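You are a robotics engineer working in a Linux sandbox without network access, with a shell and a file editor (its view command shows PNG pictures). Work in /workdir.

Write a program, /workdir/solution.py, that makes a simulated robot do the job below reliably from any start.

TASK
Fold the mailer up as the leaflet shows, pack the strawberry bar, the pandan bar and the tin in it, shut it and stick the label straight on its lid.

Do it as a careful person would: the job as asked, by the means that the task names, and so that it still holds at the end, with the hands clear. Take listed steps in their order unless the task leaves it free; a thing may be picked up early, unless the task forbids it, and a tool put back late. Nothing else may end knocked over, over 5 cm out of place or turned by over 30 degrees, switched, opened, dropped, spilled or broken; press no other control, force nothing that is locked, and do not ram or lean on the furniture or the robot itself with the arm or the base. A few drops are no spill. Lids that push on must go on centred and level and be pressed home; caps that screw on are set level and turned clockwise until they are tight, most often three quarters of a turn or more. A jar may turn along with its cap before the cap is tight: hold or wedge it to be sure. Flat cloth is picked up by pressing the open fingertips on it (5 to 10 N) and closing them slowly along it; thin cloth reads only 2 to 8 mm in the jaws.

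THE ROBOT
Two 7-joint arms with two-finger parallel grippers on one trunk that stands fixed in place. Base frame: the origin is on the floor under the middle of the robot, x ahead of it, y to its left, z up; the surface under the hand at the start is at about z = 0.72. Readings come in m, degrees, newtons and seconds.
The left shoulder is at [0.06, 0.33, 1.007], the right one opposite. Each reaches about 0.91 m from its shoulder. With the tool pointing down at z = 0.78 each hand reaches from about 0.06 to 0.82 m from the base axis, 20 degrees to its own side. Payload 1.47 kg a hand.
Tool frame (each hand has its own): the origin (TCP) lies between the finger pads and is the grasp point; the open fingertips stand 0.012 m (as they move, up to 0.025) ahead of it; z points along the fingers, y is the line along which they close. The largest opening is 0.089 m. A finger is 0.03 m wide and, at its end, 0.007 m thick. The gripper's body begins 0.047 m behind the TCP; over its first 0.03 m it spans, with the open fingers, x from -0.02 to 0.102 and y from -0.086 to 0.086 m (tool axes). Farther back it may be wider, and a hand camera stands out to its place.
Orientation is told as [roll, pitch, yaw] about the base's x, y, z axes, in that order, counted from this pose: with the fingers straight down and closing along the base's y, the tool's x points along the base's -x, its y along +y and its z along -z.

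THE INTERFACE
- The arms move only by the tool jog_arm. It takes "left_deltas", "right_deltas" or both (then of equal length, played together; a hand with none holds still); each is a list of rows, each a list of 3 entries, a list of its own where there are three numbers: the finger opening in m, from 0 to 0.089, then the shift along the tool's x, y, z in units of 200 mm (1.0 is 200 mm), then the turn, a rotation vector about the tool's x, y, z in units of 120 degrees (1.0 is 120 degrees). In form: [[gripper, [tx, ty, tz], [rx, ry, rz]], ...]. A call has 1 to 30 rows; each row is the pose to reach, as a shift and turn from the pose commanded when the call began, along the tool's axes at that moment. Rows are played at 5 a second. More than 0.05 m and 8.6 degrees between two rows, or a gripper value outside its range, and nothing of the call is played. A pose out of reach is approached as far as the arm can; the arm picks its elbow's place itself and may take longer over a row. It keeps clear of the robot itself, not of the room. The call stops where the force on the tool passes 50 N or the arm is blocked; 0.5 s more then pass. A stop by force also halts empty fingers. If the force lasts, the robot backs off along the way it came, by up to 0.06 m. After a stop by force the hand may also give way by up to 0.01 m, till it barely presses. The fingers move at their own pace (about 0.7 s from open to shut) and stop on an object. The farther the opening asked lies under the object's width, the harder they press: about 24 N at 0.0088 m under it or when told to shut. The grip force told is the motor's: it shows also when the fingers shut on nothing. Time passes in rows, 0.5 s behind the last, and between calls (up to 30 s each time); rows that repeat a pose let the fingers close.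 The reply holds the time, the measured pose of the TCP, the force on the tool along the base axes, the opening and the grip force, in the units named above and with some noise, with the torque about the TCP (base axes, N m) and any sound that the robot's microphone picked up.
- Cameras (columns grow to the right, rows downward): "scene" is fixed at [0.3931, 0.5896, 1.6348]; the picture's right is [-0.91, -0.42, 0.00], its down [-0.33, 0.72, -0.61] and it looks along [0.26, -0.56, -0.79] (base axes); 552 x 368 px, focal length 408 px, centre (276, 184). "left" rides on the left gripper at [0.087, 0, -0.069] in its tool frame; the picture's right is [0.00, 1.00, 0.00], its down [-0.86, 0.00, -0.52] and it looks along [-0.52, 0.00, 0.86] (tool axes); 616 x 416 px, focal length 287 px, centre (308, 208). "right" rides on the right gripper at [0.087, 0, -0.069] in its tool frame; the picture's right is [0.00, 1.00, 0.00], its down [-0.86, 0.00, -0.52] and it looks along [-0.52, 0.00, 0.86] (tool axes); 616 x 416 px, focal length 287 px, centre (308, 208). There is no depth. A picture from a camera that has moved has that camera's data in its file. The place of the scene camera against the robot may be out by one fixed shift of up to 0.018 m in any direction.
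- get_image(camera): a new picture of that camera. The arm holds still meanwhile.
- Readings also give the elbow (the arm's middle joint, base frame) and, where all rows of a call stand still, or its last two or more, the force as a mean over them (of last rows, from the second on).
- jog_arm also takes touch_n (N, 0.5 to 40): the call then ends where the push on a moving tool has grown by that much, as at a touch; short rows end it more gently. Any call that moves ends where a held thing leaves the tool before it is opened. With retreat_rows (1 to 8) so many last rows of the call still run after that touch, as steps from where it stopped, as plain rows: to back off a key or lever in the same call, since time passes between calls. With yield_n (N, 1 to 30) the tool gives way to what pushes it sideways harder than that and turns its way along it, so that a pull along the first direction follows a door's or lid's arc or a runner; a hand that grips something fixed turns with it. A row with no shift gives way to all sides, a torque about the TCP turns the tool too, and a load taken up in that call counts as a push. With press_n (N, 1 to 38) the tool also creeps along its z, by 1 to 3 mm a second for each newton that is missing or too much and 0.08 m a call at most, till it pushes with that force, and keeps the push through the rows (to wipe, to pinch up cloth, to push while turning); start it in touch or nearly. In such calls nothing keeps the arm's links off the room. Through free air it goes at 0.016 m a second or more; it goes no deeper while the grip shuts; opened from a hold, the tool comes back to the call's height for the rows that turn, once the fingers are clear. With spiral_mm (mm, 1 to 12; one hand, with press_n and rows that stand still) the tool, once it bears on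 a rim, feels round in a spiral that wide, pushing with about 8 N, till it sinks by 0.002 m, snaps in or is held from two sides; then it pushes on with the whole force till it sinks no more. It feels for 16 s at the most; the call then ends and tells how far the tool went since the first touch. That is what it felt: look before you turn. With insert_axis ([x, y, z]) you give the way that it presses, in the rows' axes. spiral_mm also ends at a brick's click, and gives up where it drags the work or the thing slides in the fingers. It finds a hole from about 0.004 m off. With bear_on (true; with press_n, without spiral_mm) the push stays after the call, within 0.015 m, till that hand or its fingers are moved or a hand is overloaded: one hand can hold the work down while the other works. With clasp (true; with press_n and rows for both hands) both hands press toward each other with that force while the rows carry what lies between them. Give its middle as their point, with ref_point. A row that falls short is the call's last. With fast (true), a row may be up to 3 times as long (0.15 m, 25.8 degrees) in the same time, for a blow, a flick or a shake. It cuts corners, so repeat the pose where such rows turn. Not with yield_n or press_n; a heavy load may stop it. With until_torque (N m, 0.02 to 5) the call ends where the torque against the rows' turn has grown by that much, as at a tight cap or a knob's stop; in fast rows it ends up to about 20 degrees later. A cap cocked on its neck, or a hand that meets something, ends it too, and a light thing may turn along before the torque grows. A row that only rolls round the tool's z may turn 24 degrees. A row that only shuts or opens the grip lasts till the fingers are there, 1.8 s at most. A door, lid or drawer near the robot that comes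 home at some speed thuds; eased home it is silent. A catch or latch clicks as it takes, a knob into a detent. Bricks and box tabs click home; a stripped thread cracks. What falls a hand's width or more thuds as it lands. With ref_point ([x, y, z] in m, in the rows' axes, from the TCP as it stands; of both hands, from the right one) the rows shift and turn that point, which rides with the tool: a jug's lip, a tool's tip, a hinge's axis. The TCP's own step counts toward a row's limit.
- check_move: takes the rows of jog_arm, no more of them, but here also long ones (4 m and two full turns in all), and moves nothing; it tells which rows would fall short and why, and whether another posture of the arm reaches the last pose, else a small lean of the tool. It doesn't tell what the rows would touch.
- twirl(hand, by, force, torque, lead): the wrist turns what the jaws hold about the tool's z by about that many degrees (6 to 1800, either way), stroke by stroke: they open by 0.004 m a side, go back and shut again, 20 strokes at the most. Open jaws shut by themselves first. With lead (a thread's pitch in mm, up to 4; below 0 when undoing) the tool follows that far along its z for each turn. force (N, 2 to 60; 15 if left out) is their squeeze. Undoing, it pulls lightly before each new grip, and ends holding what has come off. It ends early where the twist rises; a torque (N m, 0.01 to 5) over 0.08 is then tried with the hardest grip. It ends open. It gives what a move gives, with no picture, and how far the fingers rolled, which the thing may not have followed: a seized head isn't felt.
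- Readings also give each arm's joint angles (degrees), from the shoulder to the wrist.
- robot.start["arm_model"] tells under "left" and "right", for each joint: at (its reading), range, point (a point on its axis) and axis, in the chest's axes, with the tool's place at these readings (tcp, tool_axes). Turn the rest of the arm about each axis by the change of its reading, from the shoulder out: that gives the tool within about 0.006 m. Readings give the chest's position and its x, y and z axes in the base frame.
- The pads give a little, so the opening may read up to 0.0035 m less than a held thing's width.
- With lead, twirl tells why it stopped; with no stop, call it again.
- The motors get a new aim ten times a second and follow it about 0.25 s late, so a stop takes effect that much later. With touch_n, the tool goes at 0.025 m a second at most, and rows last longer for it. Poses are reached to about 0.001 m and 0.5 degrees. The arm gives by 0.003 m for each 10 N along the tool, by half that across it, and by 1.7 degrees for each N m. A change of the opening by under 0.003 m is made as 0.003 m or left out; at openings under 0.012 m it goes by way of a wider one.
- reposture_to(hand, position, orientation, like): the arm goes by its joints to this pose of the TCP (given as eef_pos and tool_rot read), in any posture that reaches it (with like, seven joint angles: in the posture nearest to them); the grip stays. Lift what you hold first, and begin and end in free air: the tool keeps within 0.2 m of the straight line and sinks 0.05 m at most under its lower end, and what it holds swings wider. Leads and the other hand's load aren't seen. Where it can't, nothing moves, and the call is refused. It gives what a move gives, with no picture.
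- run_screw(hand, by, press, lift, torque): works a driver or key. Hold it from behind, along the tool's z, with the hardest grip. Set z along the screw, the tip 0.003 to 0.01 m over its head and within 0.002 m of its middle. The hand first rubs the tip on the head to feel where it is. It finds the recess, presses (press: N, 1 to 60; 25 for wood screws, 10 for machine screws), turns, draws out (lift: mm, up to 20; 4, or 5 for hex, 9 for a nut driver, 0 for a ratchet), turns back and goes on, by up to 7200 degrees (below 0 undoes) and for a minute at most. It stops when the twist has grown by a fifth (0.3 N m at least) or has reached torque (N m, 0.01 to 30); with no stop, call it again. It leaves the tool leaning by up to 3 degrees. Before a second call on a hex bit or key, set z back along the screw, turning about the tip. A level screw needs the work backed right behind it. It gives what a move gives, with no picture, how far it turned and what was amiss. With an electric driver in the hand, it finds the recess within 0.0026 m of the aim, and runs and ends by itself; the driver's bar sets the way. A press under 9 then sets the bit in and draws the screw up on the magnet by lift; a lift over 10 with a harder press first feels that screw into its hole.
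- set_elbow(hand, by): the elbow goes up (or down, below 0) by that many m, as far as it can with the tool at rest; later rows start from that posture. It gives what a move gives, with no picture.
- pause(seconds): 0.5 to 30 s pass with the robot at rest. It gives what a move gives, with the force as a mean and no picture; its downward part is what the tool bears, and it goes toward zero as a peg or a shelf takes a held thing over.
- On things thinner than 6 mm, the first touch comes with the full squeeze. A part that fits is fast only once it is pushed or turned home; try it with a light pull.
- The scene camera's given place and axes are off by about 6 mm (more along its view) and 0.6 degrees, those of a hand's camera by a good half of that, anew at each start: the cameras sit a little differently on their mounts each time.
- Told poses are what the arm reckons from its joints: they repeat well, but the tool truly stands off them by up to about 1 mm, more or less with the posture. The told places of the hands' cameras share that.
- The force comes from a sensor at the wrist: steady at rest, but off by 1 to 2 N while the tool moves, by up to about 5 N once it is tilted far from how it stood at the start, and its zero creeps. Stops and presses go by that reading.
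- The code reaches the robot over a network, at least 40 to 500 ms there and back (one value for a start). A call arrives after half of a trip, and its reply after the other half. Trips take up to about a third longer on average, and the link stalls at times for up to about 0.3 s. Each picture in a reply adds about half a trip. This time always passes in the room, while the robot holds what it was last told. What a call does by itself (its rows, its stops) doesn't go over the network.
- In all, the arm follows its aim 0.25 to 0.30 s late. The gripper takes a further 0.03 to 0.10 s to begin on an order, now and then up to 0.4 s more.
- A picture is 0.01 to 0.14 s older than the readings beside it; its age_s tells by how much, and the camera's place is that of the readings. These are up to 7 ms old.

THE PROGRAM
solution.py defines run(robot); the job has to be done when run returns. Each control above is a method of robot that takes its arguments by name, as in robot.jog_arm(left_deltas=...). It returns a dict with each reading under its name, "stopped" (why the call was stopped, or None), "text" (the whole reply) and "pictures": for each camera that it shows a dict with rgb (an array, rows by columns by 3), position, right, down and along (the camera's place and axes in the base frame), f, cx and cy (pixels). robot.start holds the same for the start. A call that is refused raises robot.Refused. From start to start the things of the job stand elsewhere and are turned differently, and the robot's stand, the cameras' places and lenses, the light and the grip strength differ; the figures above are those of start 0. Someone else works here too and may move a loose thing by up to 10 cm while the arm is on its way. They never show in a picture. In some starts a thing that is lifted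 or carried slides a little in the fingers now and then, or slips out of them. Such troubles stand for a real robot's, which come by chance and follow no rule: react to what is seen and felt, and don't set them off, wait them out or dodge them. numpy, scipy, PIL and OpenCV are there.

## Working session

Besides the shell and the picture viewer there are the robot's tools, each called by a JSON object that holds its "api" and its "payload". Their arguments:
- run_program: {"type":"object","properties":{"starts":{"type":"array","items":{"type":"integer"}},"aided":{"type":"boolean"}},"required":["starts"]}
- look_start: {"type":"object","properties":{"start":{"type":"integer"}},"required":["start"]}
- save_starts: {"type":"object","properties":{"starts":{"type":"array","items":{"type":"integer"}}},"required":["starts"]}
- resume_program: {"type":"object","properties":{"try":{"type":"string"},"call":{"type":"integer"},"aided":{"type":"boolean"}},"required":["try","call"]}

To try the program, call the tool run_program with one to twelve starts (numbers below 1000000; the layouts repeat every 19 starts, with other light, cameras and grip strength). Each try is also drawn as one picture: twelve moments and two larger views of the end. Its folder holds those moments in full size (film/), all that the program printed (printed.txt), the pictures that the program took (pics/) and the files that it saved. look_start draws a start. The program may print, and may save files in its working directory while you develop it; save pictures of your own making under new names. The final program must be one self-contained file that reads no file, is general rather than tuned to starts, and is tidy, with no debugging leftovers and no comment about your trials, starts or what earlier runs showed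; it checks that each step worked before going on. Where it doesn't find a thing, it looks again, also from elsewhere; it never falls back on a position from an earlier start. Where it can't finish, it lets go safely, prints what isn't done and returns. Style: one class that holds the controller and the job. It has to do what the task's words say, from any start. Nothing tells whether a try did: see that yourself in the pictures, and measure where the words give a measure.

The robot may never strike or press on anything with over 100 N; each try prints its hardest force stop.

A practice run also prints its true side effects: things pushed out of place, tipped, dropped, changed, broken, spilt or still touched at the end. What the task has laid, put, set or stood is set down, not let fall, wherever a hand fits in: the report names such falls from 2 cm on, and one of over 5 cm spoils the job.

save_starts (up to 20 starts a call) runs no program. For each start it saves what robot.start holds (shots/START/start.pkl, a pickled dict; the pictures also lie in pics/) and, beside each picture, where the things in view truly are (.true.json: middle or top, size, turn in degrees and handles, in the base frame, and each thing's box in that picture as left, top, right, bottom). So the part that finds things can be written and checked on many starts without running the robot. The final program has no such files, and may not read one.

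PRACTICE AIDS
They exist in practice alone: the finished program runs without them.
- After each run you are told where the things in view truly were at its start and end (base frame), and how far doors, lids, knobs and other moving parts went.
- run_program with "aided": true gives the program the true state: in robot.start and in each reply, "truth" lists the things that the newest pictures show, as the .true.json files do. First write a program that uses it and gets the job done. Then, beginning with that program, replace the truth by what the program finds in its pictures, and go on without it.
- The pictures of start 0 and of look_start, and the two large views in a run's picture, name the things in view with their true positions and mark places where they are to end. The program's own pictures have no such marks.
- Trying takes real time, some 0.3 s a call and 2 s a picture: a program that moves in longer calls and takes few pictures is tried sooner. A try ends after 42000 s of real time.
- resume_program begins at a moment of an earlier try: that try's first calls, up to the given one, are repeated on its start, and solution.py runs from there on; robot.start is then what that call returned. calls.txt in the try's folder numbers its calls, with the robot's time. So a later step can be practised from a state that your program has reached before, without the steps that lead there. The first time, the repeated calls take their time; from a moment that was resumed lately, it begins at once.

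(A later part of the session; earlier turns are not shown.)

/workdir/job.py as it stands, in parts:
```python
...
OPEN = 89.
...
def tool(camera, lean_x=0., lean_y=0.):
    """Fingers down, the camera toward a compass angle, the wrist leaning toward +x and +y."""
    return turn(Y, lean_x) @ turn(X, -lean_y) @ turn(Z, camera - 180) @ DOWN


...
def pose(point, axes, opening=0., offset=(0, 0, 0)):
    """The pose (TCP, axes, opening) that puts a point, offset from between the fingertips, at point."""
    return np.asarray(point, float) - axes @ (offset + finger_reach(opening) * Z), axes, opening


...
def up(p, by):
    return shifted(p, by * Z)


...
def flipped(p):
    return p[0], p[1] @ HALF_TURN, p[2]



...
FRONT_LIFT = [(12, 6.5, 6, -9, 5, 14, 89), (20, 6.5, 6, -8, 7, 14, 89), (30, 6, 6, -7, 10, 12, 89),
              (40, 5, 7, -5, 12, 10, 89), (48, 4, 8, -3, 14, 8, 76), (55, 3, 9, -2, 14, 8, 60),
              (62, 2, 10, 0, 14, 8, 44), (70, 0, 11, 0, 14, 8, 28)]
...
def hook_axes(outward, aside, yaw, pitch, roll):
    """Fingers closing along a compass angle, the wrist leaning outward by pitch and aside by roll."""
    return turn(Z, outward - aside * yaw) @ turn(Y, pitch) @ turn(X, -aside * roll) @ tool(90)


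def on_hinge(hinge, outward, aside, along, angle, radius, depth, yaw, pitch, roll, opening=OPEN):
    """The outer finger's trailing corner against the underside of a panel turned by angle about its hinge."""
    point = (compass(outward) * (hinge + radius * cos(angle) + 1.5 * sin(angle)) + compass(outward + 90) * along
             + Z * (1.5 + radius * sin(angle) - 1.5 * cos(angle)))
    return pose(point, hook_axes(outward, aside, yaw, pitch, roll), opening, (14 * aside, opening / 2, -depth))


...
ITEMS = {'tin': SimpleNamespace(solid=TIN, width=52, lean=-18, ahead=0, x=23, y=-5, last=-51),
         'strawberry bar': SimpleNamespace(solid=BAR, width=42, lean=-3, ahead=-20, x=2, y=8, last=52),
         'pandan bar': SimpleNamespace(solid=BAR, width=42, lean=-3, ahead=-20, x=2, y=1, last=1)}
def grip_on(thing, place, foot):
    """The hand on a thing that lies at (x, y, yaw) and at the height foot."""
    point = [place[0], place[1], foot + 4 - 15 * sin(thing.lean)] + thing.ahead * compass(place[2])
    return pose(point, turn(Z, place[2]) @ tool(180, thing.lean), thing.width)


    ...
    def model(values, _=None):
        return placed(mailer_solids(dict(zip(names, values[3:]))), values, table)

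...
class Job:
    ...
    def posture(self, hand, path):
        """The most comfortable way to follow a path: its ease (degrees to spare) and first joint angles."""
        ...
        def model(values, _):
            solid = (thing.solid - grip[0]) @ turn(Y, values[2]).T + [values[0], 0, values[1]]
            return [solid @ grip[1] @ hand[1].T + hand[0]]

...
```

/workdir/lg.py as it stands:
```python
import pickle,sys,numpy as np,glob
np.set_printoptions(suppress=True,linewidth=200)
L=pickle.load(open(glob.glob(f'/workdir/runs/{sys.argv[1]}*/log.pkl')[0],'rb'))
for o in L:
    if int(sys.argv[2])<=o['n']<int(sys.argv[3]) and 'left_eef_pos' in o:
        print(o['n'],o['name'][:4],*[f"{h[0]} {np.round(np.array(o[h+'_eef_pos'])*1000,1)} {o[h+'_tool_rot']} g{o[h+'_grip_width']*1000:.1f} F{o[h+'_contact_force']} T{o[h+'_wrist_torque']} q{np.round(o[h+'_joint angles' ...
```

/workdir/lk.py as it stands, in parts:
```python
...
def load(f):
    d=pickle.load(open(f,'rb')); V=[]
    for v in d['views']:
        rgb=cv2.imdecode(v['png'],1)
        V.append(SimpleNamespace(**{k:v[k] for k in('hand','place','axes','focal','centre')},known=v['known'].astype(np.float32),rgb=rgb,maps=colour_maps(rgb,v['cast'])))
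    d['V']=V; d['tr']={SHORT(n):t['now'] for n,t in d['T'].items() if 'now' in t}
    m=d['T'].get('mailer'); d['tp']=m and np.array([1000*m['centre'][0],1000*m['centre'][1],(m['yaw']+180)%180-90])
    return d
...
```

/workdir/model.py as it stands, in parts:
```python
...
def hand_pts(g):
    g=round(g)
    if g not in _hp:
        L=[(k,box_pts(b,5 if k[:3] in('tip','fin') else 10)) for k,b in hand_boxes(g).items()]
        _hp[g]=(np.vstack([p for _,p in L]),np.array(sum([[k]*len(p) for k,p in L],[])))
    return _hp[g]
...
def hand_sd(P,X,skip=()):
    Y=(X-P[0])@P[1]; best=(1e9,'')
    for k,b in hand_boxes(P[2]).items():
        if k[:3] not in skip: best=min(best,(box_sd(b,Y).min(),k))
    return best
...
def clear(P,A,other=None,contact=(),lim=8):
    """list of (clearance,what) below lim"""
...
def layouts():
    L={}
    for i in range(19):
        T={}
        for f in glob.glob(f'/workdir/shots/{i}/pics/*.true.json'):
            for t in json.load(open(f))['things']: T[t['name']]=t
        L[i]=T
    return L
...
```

```bash
cd /workdir; for r in 069_start46 069_start52; do sed -n '/== front @/,/== front2/p' runs/$r/trace.txt | cut -c1-130 | grep -v "^look"; done; sed -n '/== tin @/,$p' runs/069_start52/trace.txt | cut -c1-130; python3 lg.py 069_start46 136 160 | cut -c1-260
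```

```text
== front @114 t=209
114 room front -1 [403.  50.   9.] -> [450.  46.   4.] cost 1.1
126 dragged: F -8.4 1.9 16.6 g 0/22 | Lbe=-36 Rbe=-36 | 438 45 2 -85.0 t0
135 room front -1 [440.  46.   5.] -> [440.  46.   5.] cost 0.5
156 edge [ 3.8 -0.   0.3]: F -6.8 -2.3 2.7 g 89/0 | back=93 | 3 -2 1 -83.0 t0
158 scooped: F -5.2 -0.3 0.1 g 89/0 |  | 3 -3 1 -83.0 t0
160 front up: F -0.3 0.2 0.3 g 22/0 |  | 3 -3 1 -83.0 t0
173 room front -1 [444.  48.   7.] -> [444.  48.   7.] cost 0.7
194 edge [ 2.9 -0.   0.6]: F -4.3 -1.8 3.2 g 89/1 | 
196 scooped: F -5.0 0.9 0.4 g 89/1 | 
198 front up: F 0.0 0.0 0.3 g 22/0 |  | 2 -3 1 -81.0 t0
211 room front -1 [446.  49.   9.] -> [446.  49.   9.] cost 0.9
232 edge [ 4.9 -0.   0.4]: F -4.9 -1.6 1.3 g 89/1 |  | 4 -3 1 -78.0 t0
234 scooped: F -4.4 1.1 1.1 g 89/0 |  | 4 -3 1 -78.0 t0
236 front up: F -0.1 0.3 0.2 g 22/0 |  | 4 -3 1 -78.0 t0
249 room front -1 [449.  51.  12.] -> [450.  46.   4.] cost 1.1
260 dragged: F -8.7 0.6 18.2 g 0/23 |  | 449 45 1 -83.0 t0
269 room front -1 [449.  46.   6.] -> [449.  46.   6.] cost 0.5
290 edge [ 3.1 -0.   0.3]: F -6.3 -2.4 3.0 g 89/0 | back=91
292 scooped: F 0.2 -0.5 1.8 g 89/0 |  | 2 -3 1 -82.0 t0
294 front up: F 0.1 0.1 0.4 g 22/0 |  | 2 -3 1 -82.0 t0
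== front @133 t=272
133 room front -1 [440.  54.  11.] -> [546.  58.   4.] cost 1.8
144 dragged: F -7.3 2.1 14.0 g 0/17 | Lbe=-37 Rbe=-37 | 526 56 2 -85.0 t0
153 room front -1 [528.  58.   5.] -> [546.  58.   4.] cost 1.7
165 dragged: F -10.7 0.7 22.1 g 0/15 |  | 539 57 1 -85.0 t0
195 edge [ 4.6 -0.   0.3]: F -5.7 -3.3 4.0 g 89/0 | back=90 | 3 -1 1 -83.0 t0
197 scooped: F -4.9 2.0 -0.1 g 89/0 |  | 3 -2 1 -83.0 t0
199 front up: F 0.0 -0.2 -0.3 g 22/0 |  | 4 -2 1 -83.0 t0
212 room front -1 [544.  59.   7.] -> [546.  58.   4.] cost 1.7
223 dragged: F -7.8 0.6 16.5 g 0/17 |  | 545 57 1 -84.0 t0
232 room front -1 [544.  58.   5.] -> [544.  58.   5.] cost 1.1
253 edge [ 4.6 -0.   0.2]: F -6.3 -3.0 1.5 g 89/0 |  | 3 -2 1 -83.0 t0
255 scooped: F -5.4 2.5 0.0 g 89/0 |  | 3 -2 1 -83.0 t0
257 front up: F 0.4 -0.1 0.1 g 22/0 | front=7 | 4 -2 1 -82.0 t0
270 room front -1 [548.  60.   8.] -> [546.  70.   0.] cost 1.8
281 dragged: F -7.7 -3.1 17.7 g 0/17 |  | 546 65 1 -87.0 t0
290 room front -1 [546.  68.   2.] -> [546.  68.   2.] cost 1.0
309 edge [ 4.4 -0.   0.5]: F -7.2 -2.9 1.6 g 89/1 | 
311 scooped: F -3.1 1.5 -0.2 g 89/2 | front=14 | 3 -2 1 -86.0 t0
313 front up: F -2.3 -1.3 -0.7 g 23/1 | front=85 | 3 -2 1 -86.0 t0
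== front2 @326 t=688
== tin @544 t=1154
544 room pack 1 [463. -38.  -1.] -> [463. -38.  -1.] cost 0.4
548 spot tin [ 724. -237.    1.] 0.86 1.00 err [0.2 0. ]: F 0.5 0.5 -1.0 g 0/17 | back=89 | 464 -39 1 -91.0 t0
552 spot tin [ 723. -238.    3.] 0.67 0.77 err [-0.5 -0.5]: F 0.6 0.4 -1.0 g 76/0 |  | 464 -39 1 -91.0 t0
556 grip: F 0.6 0.3 -0.8 g 52/5 |  | 464 -39 1 -91.0 t0
557 lifted: F 0.5 0.4 -1.7 g 52/4 |  | 464 -39 1 -91.0 t0
565 low: F 0.6 0.6 -1.3 g 52/4 | Li=89
566 down 0.0: F -0.3 -0.6 3.2 g 52/5 | 
568 pushed: F 0.6 0.7 -0.8 g 58/0 | 
575 spot tin [486. -90.   1.] 0.59 0.42 err [-0.6 -1.3]: F 0.5 0.5 -1.2 g 0/17 | 
== bar1 @575 t=1220
578 spot str [ 678. -133.   94.] 0.87 0.87 err [1.1 1.1]: F 0.6 0.5 -0.9 g 0/17 |  | 464 -40 1 -91.0 t0
582 spot str [ 677. -134.   94.] 0.75 0.53 err [-0.2  0.4]: F 0.3 0.5 -0.8 g 66/0 |  | 464 -40 1 -91.0 t0
586 grip: F 0.4 0.6 -0.7 g 42/5 |  | 464 -40 1 -91.0 t0
587 lifted: F 0.4 0.5 -1.3 g 42/5 |  | 464 -40 1 -91.0 t0
592 slip [-6.   5.7 -8.5] 0.76 true centre [-0.  -0.1  0. ] t0: F 0.5 0.6 -1.2 g 42/5 | 
593 low: F 0.4 0.5 -1.1 g 42/6 | 
594 down 0.0: F 0.3 0.0 2.5 g 42/6 | 
596 pushed: F 0.4 0.3 -1.0 g 48/0 | 
603 spot str [470.  14. 177.] 0.67 0.38 err [0.5 0.8]: F 0.6 0.3 -1.0 g 0/16 | 
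== bar2 @603 t=1281
606 spot pan [ 752. -125.   97.] 0.89 0.98 err [0.9 1.2]: F 0.5 0.2 -1.1 g 0/16 |  | 465 -40 1 -91.0 t0
610 spot pan [553.  52. 162.] 0.03 0.00 err [-198.2  177.9]: F 0.7 0.4 -1.1 g 0/17 | 
613 spot pan [553.  52. 162.] 0.03 0.00 err [-198.2  177.9]: F 0.3 0.5 -0.8 g 0/16 | 
616 spot pan [ 752. -125.   97.] 0.60 1.00 err [0.7 0.9]: F 0.4 0.5 -1.0 g 0/16 |  | 465 -40 1 -91.0 t0
619 spot pan [553.  52. 162.] 0.03 0.00 err [-198.2  177.9]: F 0.5 0.1 -1.0 g 0/16 | 
622 spot pan [ 553. -128.   42.] 0.03 0.00 err [-198.2   -2.1]: F 0.6 0.2 -0.9 g 0/16 | 
625 spot pan [ 355. -274.   90.] 0.53 0.36 err [-396.1 -147.9]: F 0.4 0.3 -1.0 g 0/16 |  | 465 -40 1 -91.0 t0
628 spot pan [553.  52. 162.] 0.03 0.00 err [-198.2  177.9]: F 0.4 0.3 -1.1 g 0/16 | 
631 spot pan [553.  52. 162.] 0.03 0.00 err [-198.2  177.9]: F 0.3 0.4 -0.8 g 0/16 | 
634 spot pan [ 752. -125.   98.] 0.88 0.92 err [1.3 1.2]: F 0.2 0.5 -0.9 g 0/16 |  | 465 -40 1 -91.0 t0
638 spot pan [553.  52. 162.] 0.03 0.00 err [-198.2  177.9]: F 0.5 0.1 -1.0 g 0/17 | 
641 spot pan [553.  52. 162.] 0.03 0.00 err [-198.2  177.9]: F 0.5 0.4 -1.0 g 0/17 | 
644 spot pan [ 752. -125.   97.] 0.90 1.00 err [1.3 0.7]: F 0.3 0.5 -0.9 g 0/16 |  | 465 -40 1 -91.0 t0
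647 spot pan [553.  52. 162.] 0.03 0.00 err [-198.2  177.9]: F 0.4 0.2 -0.8 g 0/17 | 
650 spot pan [553.  52. 162.] 0.03 0.00 err [-198.2  177.9]: F 0.4 0.2 -0.9 g 0/16 | 
653 spot pan [ 752. -125.   97.] 0.82 1.00 err [0.8 0.7]: F 0.2 0.2 -0.8 g 0/17 |  | 465 -40 1 -91.0 t0
656 spot pan [553.  52. 162.] 0.03 0.00 err [-198.2  177.9]: F 0.4 0.1 -1.0 g 0/17 | 
659 spot pan [553.  52. 162.] 0.03 0.00 err [-198.2  177.9]: F 0.3 0.4 -0.9 g 0/17 | 
662 spot pan [ 752. -125.   97.] 0.33 0.91 err [0.7 1. ]: F 0.3 0.3 -1.1 g 0/16 |  | 465 -40 1 -91.0 t0
136 repo l [ 456.8  204.2 1070.2] [-26.3, 12.8, 9.2] g0.0 F[0.3, 0.3, 0.4] T[-0.02, 0.03, -0.01] q[ 120  -89  -52  110  -52  104 -102] r [ 349.6  -11.1 1049.8] [-2.5, 0.0, 89.1] g0.0 F[0.2, 0.1, 0.5] T[-0.03, 0.03, 0.01] q[ 56 -11  -6 115  -3  74 141]
137 repo l [ 392.8   96.  1050.3] [-23.9, -2.9, 5.2] g0.0 F[0.3, -0.1, 0.3] T[0.03, 0.05, -0.01] q[ 107  -64  -55  132  -44   71 -106] r [ 349.4  -11.3 1049.8] [-2.5, 0.0, 89.1] g0.0 F[0.1, -0.1, 0.1] T[0.01, 0.02, 0.01] q[ 56 -11  -6 115  -3  74 141]
138 jog_ l [416.6  98.4 776.6] [-24.1, -2.8, 5.2] g0.0 F[0.0, 0.4, 0.2] T[-0.04, 0.01, -0.01] q[ 118  -64 -103  143  -82   37 -100] r [ 349.6  -11.2 1049.7] [-2.5, 0.0, 89.1] g0.0 F[0.2, -0.1, 0.1] T[0.01, 0.04, 0.01] q[ 56 -11  -6 115  -3  74 141]
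139 jog_ l [417.2  98.8 760. ] [-24.1, -2.9, 5.3] g0.0 F[0.2, 0.5, 0.0] T[-0.06, 0.01, -0.01] q[ 120  -65 -106  142  -85   36  -99] r [350.1 -11.2 744. ] [-2.5, 0.1, 89.1] g88.8 F[0.1, -0.2, -0.2] T[0.01, -0.01, 0.01] q[ 52  18  -4 138  -2  22 141]
140 jog_ l [416.2  98.4 759.8] [-24.1, -2.9, 5.2] g0.0 F[0.2, 0.1, 0.3] T[0.01, 0.03, -0.02] q[ 120  -65 -106  142  -85   36  -99] r [350.  -10.7 734.3] [-2.4, 0.0, 89.2] g88.8 F[0.4, -0.2, 0.6] T[0.0, 0.05, 0.01] q[ 52  19  -4 138  -2  21 141]
141 jog_ l [416.3  98.4 748. ] [-24.1, -2.9, 5.2] g0.0 F[0.1, 0.4, 0.6] T[-0.02, 0.02, -0.01] q[ 121  -65 -109  142  -88   35  -98] r [349.9 -10.7 734.4] [-2.5, 0.0, 89.2] g88.8 F[0.0, -0.1, 0.8] T[-0.01, 0.06, 0.01] q[ 52  19  -4 138  -2  21 141]
142 jog_ l [415.7 101.1 746.4] [-25.0, -3.1, 5.2] g0.0 F[2.5, -4.4, 11.3] T[-0.22, 0.1, 0.05] q[ 120  -66 -110  142  -89   34  -98] r [349.9 -10.7 734.4] [-2.5, 0.0, 89.2] g88.8 F[0.1, -0.2, 0.5] T[0.02, 0.04, 0.01] q[ 52  19  -4 138  -2  21 141]
143 jog_ l [415.6 101.3 746.2] [-25.4, -3.2, 5.2] g0.0 F[2.9, -5.5, 19.3] T[-0.33, 0.19, 0.07] q[ 120  -66 -110  142  -89   34  -98] r [349.8 -10.8 734.4] [-2.5, 0.0, 89.2] g88.8 F[0.1, 0.2, 0.4] T[-0.02, 0.03, 0.0] q[ 52  19  -4 138  -2  21 141]
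144 jog_ l [415.5 101.4 746.1] [-25.5, -3.3, 5.3] g0.0 F[4.6, -3.8, 23.4] T[-0.31, 0.21, 0.06] q[ 120  -66 -110  142  -89   34  -98] r [349.8 -10.8 734.4] [-2.5, 0.0, 89.2] g88.8 F[0.3, 0.0, 0.5] T[-0.01, 0.06, 0.01] q[ 52  19  -4 138  -2  21 141]
145 jog_ l [415.5 101.4 746.1] [-25.5, -3.3, 5.3] g0.0 F[4.5, -3.8, 23.4] T[-0.3, 0.2, 0.09] q[ 120  -66 -110  142  -89   34  -98] r [354.5 -11.4 734.1] [-2.3, -0.1, 89.1] g88.8 F[-0.6, 1.1, 2.3] T[-0.03, 0.17, -0.05] q[ 51  20  -4 138  -2  21 140]
146 jog_ l [415.5 101.4 746.1] [-25.5, -3.3, 5.3] g0.0 F[4.5, -3.8, 23.3] T[-0.31, 0.2, 0.08] q[ 120  -66 -110  142  -89   34  -98] r [356.1 -12.9 734.2] [-2.4, 0.0, 89.1] g88.8 F[-0.2, -0.2, 0.8] T[0.04, 0.07, 0.01] q[ 51  20  -4 138  -2  21 140]
147 jog_ l [415.5 101.4 746.1] [-25.5, -3.3, 5.3] g0.0 F[4.3, -3.5, 23.5] T[-0.33, 0.19, 0.08] q[ 120  -66 -110  142  -89   34  -98] r [356.1 -12.8 734.2] [-2.4, 0.0, 89.2] g88.8 F[0.6, -0.1, 2.4] T[-0.01, 0.15, 0.02] q[ 51  20  -4 138  -2  21 140]
148 jog_ l [415.5 101.4 746.1] [-25.5, -3.3, 5.3] g0.0 F[4.5, -3.7, 23.5] T[-0.3, 0.21, 0.06] q[ 120  -66 -110  142  -89   34  -98] r [356.2 -12.9 734. ] [-2.2, 0.0, 89.2] g88.8 F[-1.2, 0.5, 3.0] T[0.01, 0.17, -0.02] q[ 51  20  -3 138  -1  21 140]
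149 jog_ l [415.5 101.4 746.1] [-25.5, -3.3, 5.3] g0.0 F[4.4, -3.6, 23.6] T[-0.3, 0.2, 0.07] q[ 120  -66 -110  142  -89   34  -98] r [356.6 -12.8 733.9] [-2.1, 0.0, 89.4] g88.8 F[-3.6, -0.3, 2.3] T[0.04, 0.17, 0.08] q[ 51  20  -3 137  -1  21 140]
150 jog_ l [415.5 101.4 746.1] [-25.5, -3.3, 5.3] g0.0 F[4.5, -3.9, 23.5] T[-0.27, 0.21, 0.09] q[ 120  -66 -110  142  -89   34  -98] r [356.7 -12.7 734. ] [-2.1, 0.0, 89.4] g88.8 F[-4.8, 0.9, 2.4] T[0.05, 0.18, 0.05] q[ 51  20  -3 137  -1  21 139]
151 jog_ l [415.6 101.5 746.2] [-25.4, -3.3, 5.4] g0.0 F[4.6, -2.9, 23.6] T[-0.29, 0.23, 0.1] q[ 120  -66 -110  142  -89   34  -98] r [357.6 -13.3 733.9] [-2.1, 0.1, 89.5] g88.8 F[-6.6, 0.8, 1.2] T[0.05, 0.13, 0.07] q[ 51  20  -3 137  -1  22 139]
152 jog_ l [415.6 101.5 746.2] [-25.4, -3.3, 5.4] g0.0 F[4.5, -3.2, 23.6] T[-0.26, 0.21, 0.11] q[ 120  -66 -110  142  -89   34  -98] r [357.8 -13.4 733.9] [-2.0, 0.0, 89.5] g89.2 F[-7.1, 1.4, 2.6] T[0.05, 0.18, 0.04] q[ 50  20  -3 137  -1  22 139]
153 jog_ l [415.6 101.5 746.2] [-25.4, -3.3, 5.4] g0.0 F[4.4, -2.8, 23.7] T[-0.3, 0.19, 0.11] q[ 120  -66 -110  142  -89   34  -98] r [357.8 -13.5 733.8] [-2.0, 0.0, 89.5] g89.2 F[-6.8, 1.2, 2.7] T[0.09, 0.2, 0.05] q[ 50  20  -3 137  -1  22 139]
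154 jog_ l [415.7 102.5 746.1] [-25.3, -3.3, 5.4] g0.0 F[4.2, -0.6, 24.5] T[-0.23, 0.22, 0.07] q[ 120  -66 -110  142  -89   34  -98] r [360.4 -14.5 734.2] [-2.1, 0.1, 89.4] g88.8 F[-5.8, 0.8, 0.9] T[0.06, 0.12, 0.06] q[ 50  20  -3 137  -1  22 139]
155 jog_ l [415.7 102.5 746.1] [-25.3, -3.3, 5.4] g0.0 F[4.2, -0.7, 24.4] T[-0.24, 0.21, 0.07] q[ 120  -66 -110  142  -89   34  -98] r [360.4 -14.6 734.2] [-2.1, 0.0, 89.4] g88.8 F[-5.3, 1.0, 2.4] T[0.02, 0.15, 0.05] q[ 50  20  -3 137  -1  21 139]
156 jog_ l [415.7 102.5 746.1] [-25.3, -3.3, 5.4] g0.0 F[4.3, -0.7, 24.4] T[-0.23, 0.23, 0.07] q[ 120  -66 -110  142  -89   34  -98] r [360.5 -14.5 734.1] [-2.0, 0.0, 89.5] g89.2 F[-7.0, 1.7, 2.7] T[0.05, 0.19, 0.04] q[ 50  20  -3 137  -1  22 138]
157 jog_ l [415.8 102.6 746.1] [-25.3, -3.3, 5.4] g0.0 F[3.9, 0.1, 24.8] T[-0.23, 0.21, 0.07] q[ 120  -66 -110  142  -89   34  -98] r [363.5 -13.  739.9] [-3.2, -14.1, 90.2] g88.8 F[-0.3, -0.3, 0.3] T[0.01, 0.0, 0.02] q[ 28  19  18 145  20   6 115]
158 jog_ l [415.8 102.6 746.1] [-25.3, -3.3, 5.4] g0.0 F[4.1, -0.4, 24.5] T[-0.22, 0.2, 0.05] q[ 120  -66 -110  142  -89   34  -98] r [359.2  -1.9 740.6] [-4.7, -13.8, 105.3] g88.8 F[-5.2, -0.2, 0.1] T[0.07, 0.08, -0.11] q[ 23  20  22 143  16   8 103]
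159 jog_ l [415.8 102.7 746.1] [-25.2, -3.3, 5.4] g0.0 F[4.4, -0.5, 24.6] T[-0.23, 0.22, 0.08] q[ 120  -66 -110  142  -89   34  -98] r [369.2  -3.2 773.5] [-10.3, -11.8, 104.2] g88.8 F[0.0, -0.5, 0.2] T[0.07, -0.01, 0.03] q[ 32  13  15 146  11   7 112]
```

```bash
cd /workdir && cat > t20.py <<'E'
exec(open('/workdir/model.py').read())
exec(open('/workdir/job.py').read())
A={'back':97,'lid':2,'Lbe':-36,'Rbe':-36}
def od(P,Q):
    H,n=hand_pts(P[2]); d,k=hand_sd(Q,H@P[1].T+P[0]); return round(d)
for y0 in (30,22):
  of=lambda *how: flipped(on_hinge(56.4,180,-1,-y0-28,*how))
  path=[(0,flipped(pose([-138,y0,0],hook_axes(180,-1,6,2.5,0),OPEN,(14,OPEN/2,0))))]+[(a,of(a,74.6,*r)) for a,_,*r in FRONT_LIFT]+[(a,of(a,63,0,0,14,8,22)) for a in(80,90)]
  for p,t in (((-18,-45,9),(180,-3,-24)),((-18,-25,9),(180,-3,-24)),((-18,-15,9),(180,-3,-24)),((-18,-10,10),(180,-3,-30)),((-18,0,10),(180,-3,-34)),((-14,-5,10),(205,-5,-30))):
    pin=pose(p,tool(*t)); print(y0,p,t,clear(pin,A,lim=6)[:2],[od(pin,P) for a,P in path],[(a,c) for a,P in path for c in clear(pin,{**A,'front':a},lim=3) if 'front' in c[1] or 'fe' in c[1]])
E
python3 t20.py; python3 lg.py 068_start46 174 190 left| cut -c1-160 | head -12
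```

```text
30 (-18, -45, 9) (180, -3, -24) [(-1, 'box/Rw'), (0, 'box/lid')] [31, 39, 40, 41, 42, 45, 47, 49, 49, 50, 50] []
30 (-18, -25, 9) (180, -3, -24) [(-1, 'box/Rw'), (-1, 'box/lid')] [16, 20, 20, 22, 22, 25, 27, 29, 30, 30, 30] [(90, (-2, 'body/Rfe'))]
30 (-18, -15, 9) (180, -3, -24) [(-1, 'box/lid'), (0, 'box/Rw')] [11, 10, 10, 12, 12, 16, 17, 19, 21, 20, 20] [(90, (-2, 'body/Rfe')), (90, (-1, 'body/front'))]
30 (-18, -10, 10) (180, -3, -30) [(0, 'box/Rw'), (0, 'box/lid')] [11, 12, 13, 15, 15, 18, 20, 22, 23, 23, 23] [(90, (-5, 'body/front')), (90, (-4, 'body/Rfe'))]
30 (-18, 0, 10) (180, -3, -34) [(0, 'box/lid'), (1, 'box/Rw')] [7, 8, 8, 10, 10, 13, 15, 17, 18, 19, 18] [(90, (-5, 'body/Rfe')), (90, (-5, 'body/front'))]
30 (-14, -5, 10) (205, -5, -30) [(-1, 'box/lid'), (3, 'flange/Rw')] [11, 7, 6, 10, 8, 10, 15, 20, 22, 21, 17] [(40, (0, 'cam/Rfe')), (48, (-4, 'cam/Rfe')), (48, (1, 'cam/front')), (55, (-6, 'cam/Rfe')), (55, (-3, 'cam/front')), (62, (-8, 'cam/Rfe')), (62, (-7, 'cam/front')), (70, (-5, 'cam/Rfe')), (70, (-3, 'cam/front')), (90, (-2, 'knu+/front'))]
22 (-18, -45, 9) (180, -3, -24) [(-1, 'box/Rw'), (0, 'box/lid')] [24, 31, 32, 33, 34, 37, 39, 41, 42, 42, 42] []
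22 (-18, -25, 9) (180, -3, -24) [(-1, 'box/Rw'), (-1, 'box/lid')] [13, 12, 12, 14, 14, 18, 19, 21, 22, 22, 22] [(90, (-2, 'body/Rfe'))]
22 (-18, -15, 9) (180, -3, -24) [(-1, 'box/lid'), (0, 'box/Rw')] [4, 3, 2, 4, 4, 8, 9, 11, 14, 13, 12] [(90, (-2, 'body/Rfe')), (90, (-1, 'body/front'))]
22 (-18, -10, 10) (180, -3, -30) [(0, 'box/Rw'), (0, 'box/lid')] [6, 5, 5, 7, 7, 10, 12, 14, 15, 15, 15] [(90, (-5, 'body/front')), (90, (-4, 'body/Rfe'))]
22 (-18, 0, 10) (180, -3, -34) [(0, 'box/lid'), (1, 'box/Rw')] [3, 0, 0, 3, 2, 5, 7, 10, 11, 11, 10] [(90, (-5, 'body/Rfe')), (90, (-5, 'body/front'))]
22 (-14, -5, 10) (205, -5, -30) [(-1, 'box/lid'), (3, 'flange/Rw')] [6, -1, -2, 3, 0, 3, 9, 13, 15, 14, 10] [(40, (0, 'cam/Rfe')), (48, (-4, 'cam/Rfe')), (48, (1, 'cam/front')), (55, (-6, 'cam/Rfe')), (55, (-3, 'cam/front')), (62, (-8, 'cam/Rfe')), (62, (-7, 'cam/front')), (70, (-5, 'cam/Rfe')), (70, (-3, 'cam/front')), (90, (-2, 'knu+/front'))]
174 jog_ l [451.1  72.1 750.9] [0.0, -21.8, -84.3] g0.0 F[-0.2, 0.6, 1.1] T[-0.01, 0.02, -0.01] q[ 28  20   3 135  55  20  76]
175 jog_ l [450.3  72.1 750.3] [1.7, -22.6, -85.0] g0.0 F[2.8, -0.6, 31.5] T[0.11, -0.04, -0.04] q[ 27  20   5 136  59  18  71]
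176 jog_ l [450.4  72.1 750.3] [1.5, -22.6, -84.9] g0.0 F[-0.3, -1.2, 32.9] T[0.1, -0.01, 0.04] q[ 27  20   5 136  59  18  72]
177 jog_ l [450.4  72.1 750.3] [1.5, -22.6, -85.0] g0.0 F[-0.2, -1.3, 32.7] T[0.1, -0.02, 0.02] q[ 27  20   5 136  59  18  72]
178 jog_ l [450.4  72.1 750.3] [1.5, -22.6, -85.0] g0.0 F[-0.6, -1.0, 33.0] T[0.08, -0.03, 0.03] q[ 27  20   5 136  59  18  72]
179 jog_ l [450.4  72.1 750.3] [1.5, -22.6, -85.0] g0.0 F[-0.2, -1.2, 32.8] T[0.08, 0.0, 0.01] q[ 27  20   5 136  59  18  72]
180 jog_ l [450.4  72.1 750.3] [1.5, -22.6, -85.0] g0.0 F[0.0, -1.0, 32.9] T[0.07, 0.03, -0.01] q[ 27  20   5 136  59  18  72]
181 jog_ l [450.4  72.1 750.3] [1.5, -22.6, -85.0] g0.0 F[-0.2, -1.2, 32.8] T[0.09, 0.0, 0.0] q[ 27  20   5 136  59  18  72]
182 jog_ l [450.4  72.1 750.3] [1.5, -22.6, -85.0] g0.0 F[-0.1, -1.2, 32.6] T[0.08, 0.0, 0.0] q[ 27  20   5 136  59  18  72]
183 jog_ l [450.4  72.1 750.3] [1.5, -22.6, -85.0] g0.0 F[0.1, -1.2, 32.8] T[0.1, 0.01, 0.0] q[ 27  20   5 136  59  18  72]
184 jog_ l [450.4  72.1 750.3] [1.5, -22.6, -85.0] g0.0 F[0.2, -1.4, 32.6] T[0.1, 0.01, 0.0] q[ 27  20   5 136  59  18  72]
185 jog_ l [450.5  72.1 750.3] [1.5, -22.6, -84.9] g0.0 F[0.2, -1.4, 32.4] T[0.08, -0.02, 0.05] q[ 27  20   5 136  59  18  72]
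```

```bash
cd /workdir && cat > t21.py <<'E'
exec(open('/workdir/model.py').read())
exec(open('/workdir/job.py').read())
import pickle
class FakeRobot:
    def __init__(s,i): s.start=pickle.load(open(f'/workdir/shots/{i}/start.pkl','rb'))
J=Job(FakeRobot(8))
for i,T in layouts().items():
    out=[]
    for n,th in ITEMS.items():
        if n not in T: out.append(f'{n[:3]} ?'); continue
        t=T[n]; p=1000*np.array(t['centre'][:2]); d=np.linalg.norm(p-[60,-330])
        e=[max(J.posture('right',[up(g,h),g])[0] for g in [grip_on(th,(*p,t['yaw']+k),6) for k in(0,180)]) for h in (70,260)] if d>600 else (99,99)
        out.append(f"{n[:3]} {p.round().astype(int)} y{t['yaw']:4.0f} d{d:.0f} e{e[0]:.0f}/{e[1]:.0f}")
    print(i,' | '.join(out))
E
python3 t21.py; python3 - <<'E'
import pickle,numpy as np
s=pickle.load(open('/workdir/shots/8/start.pkl','rb')); m=s['arm_model']['right']; print(np.round(m['range'])); print(np.round(m['point'],3),m['at'],np.round(m['tcp'],3))
E
```

```text
0 tin [ 650 -333] y-119 d590 e99/99 | str [ 670 -221] y-121 d620 e40/40 | pan [ 735 -257] y-118 d679 e40/21
1 tin [ 561 -403] y-100 d506 e99/99 | str [ 545 -291] y-102 d487 e99/99 | pan [ 618 -303] y -99 d559 e99/99
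2 tin [ 696 -263] y -84 d640 e39/31 | str [ 649 -159] y -86 d613 e40/40 | pan [ 722 -151] y -83 d686 e38/-99
3 tin [ 637 -331] y  -2 d577 e99/99 | str [ 528 -361] y  -4 d469 e99/99 | pan [ 531 -287] y  -1 d473 e99/99
4 tin [ 552 -375] y -98 d494 e99/99 | str [ 533 -263] y-100 d478 e99/99 | pan [ 606 -274] y -97 d549 e99/99
5 tin [ 579 -154] y-178 d548 e99/99 | str [ 686 -116] y 180 d662 e32/24 | pan [ 688 -190] y-177 d643 e40/15
6 tin [ 499 -390] y -86 d443 e99/99 | str [ 456 -284] y -88 d399 e99/99 | pan [ 530 -279] y -85 d473 e99/99
7 tin [ 566 -162] y  85 d533 e99/99 | str [ 591 -273] y  83 d534 e99/99 | pan [ 517 -266] y  86 d461 e99/99
8 tin [ 479 -305] y 172 d420 e99/99 | str [ 591 -286] y 170 d533 e99/99 | pan [ 580 -359] y 173 d521 e99/99
9 tin [ 673 -287] y -84 d615 e39/39 | str [ 627 -183] y -86 d586 e99/99 | pan [ 701 -176] y -83 d659 e40/23
10 tin [ 652 -256] y-102 d597 e99/99 | str [ 639 -143] y-104 d608 e40/40 | pan [ 711 -158] y-101 d673 e40/21
11 tin [ 576 -293] y -80 d517 e99/99 | str [ 522 -193] y -82 d482 e99/99 | pan [ 595 -180] y -79 d556 e99/99
12 tin [ 589 -268] y-102 d533 e99/99 | str [ 577 -155] y-104 d546 e99/99 | pan [ 649 -171] y-101 d610 e40/40
13 tin [ 570 -181] y -91 d531 e99/99 | str [537 -72] y -93 d542 e99/99 | pan [611 -73] y -90 d608 e40/40
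14 tin [ 724 -237] y -83 d670 e39/7 | str [ 676 -134] y -85 d646 e40/33 | pan [ 749 -125] y -82 d719 e15/-99
15 tin [ 583 -287] y  46 d525 e99/99 | str [ 534 -390] y  44 d478 e99/99 | pan [ 480 -339] y  47 d420 e99/99
16 tin [ 737 -306] y -89 d677 e38/-1 | str [ 701 -198] y -91 d654 e40/29 | pan [ 775 -197] y -88 d727 e-2/-99
17 tin [ 675 -402] y -72 d619 e39/39 | str [ 608 -310] y -74 d548 e99/99 | pan [ 678 -287] y -71 d619 e40/40
18 tin [ 579 -220] y  83 d531 e99/99 | str [ 601 -331] y  81 d541 e99/99 | pan [ 528 -323] y  84 d468 e99/99
[[-175.  175.]
 [-116.  118.]
 [-175.  175.]
 [  -3.  181.]
 [-175.  175.]
 [ -95.  178.]
 [-175.  175.]]
[[ 0.06  -0.33   0.   ]
 [ 0.06  -0.33   0.   ]
 [ 0.038 -0.477  0.253]
 [ 0.081 -0.452  0.27 ]
 [ 0.363 -0.244  0.294]
 [ 0.363 -0.244  0.294]
 [ 0.42  -0.194  0.197]] [81.48, -30.43, -47.71, 120.12, -22.28, 82.05, -138.7] [ 0.42  -0.194  0.048]
```

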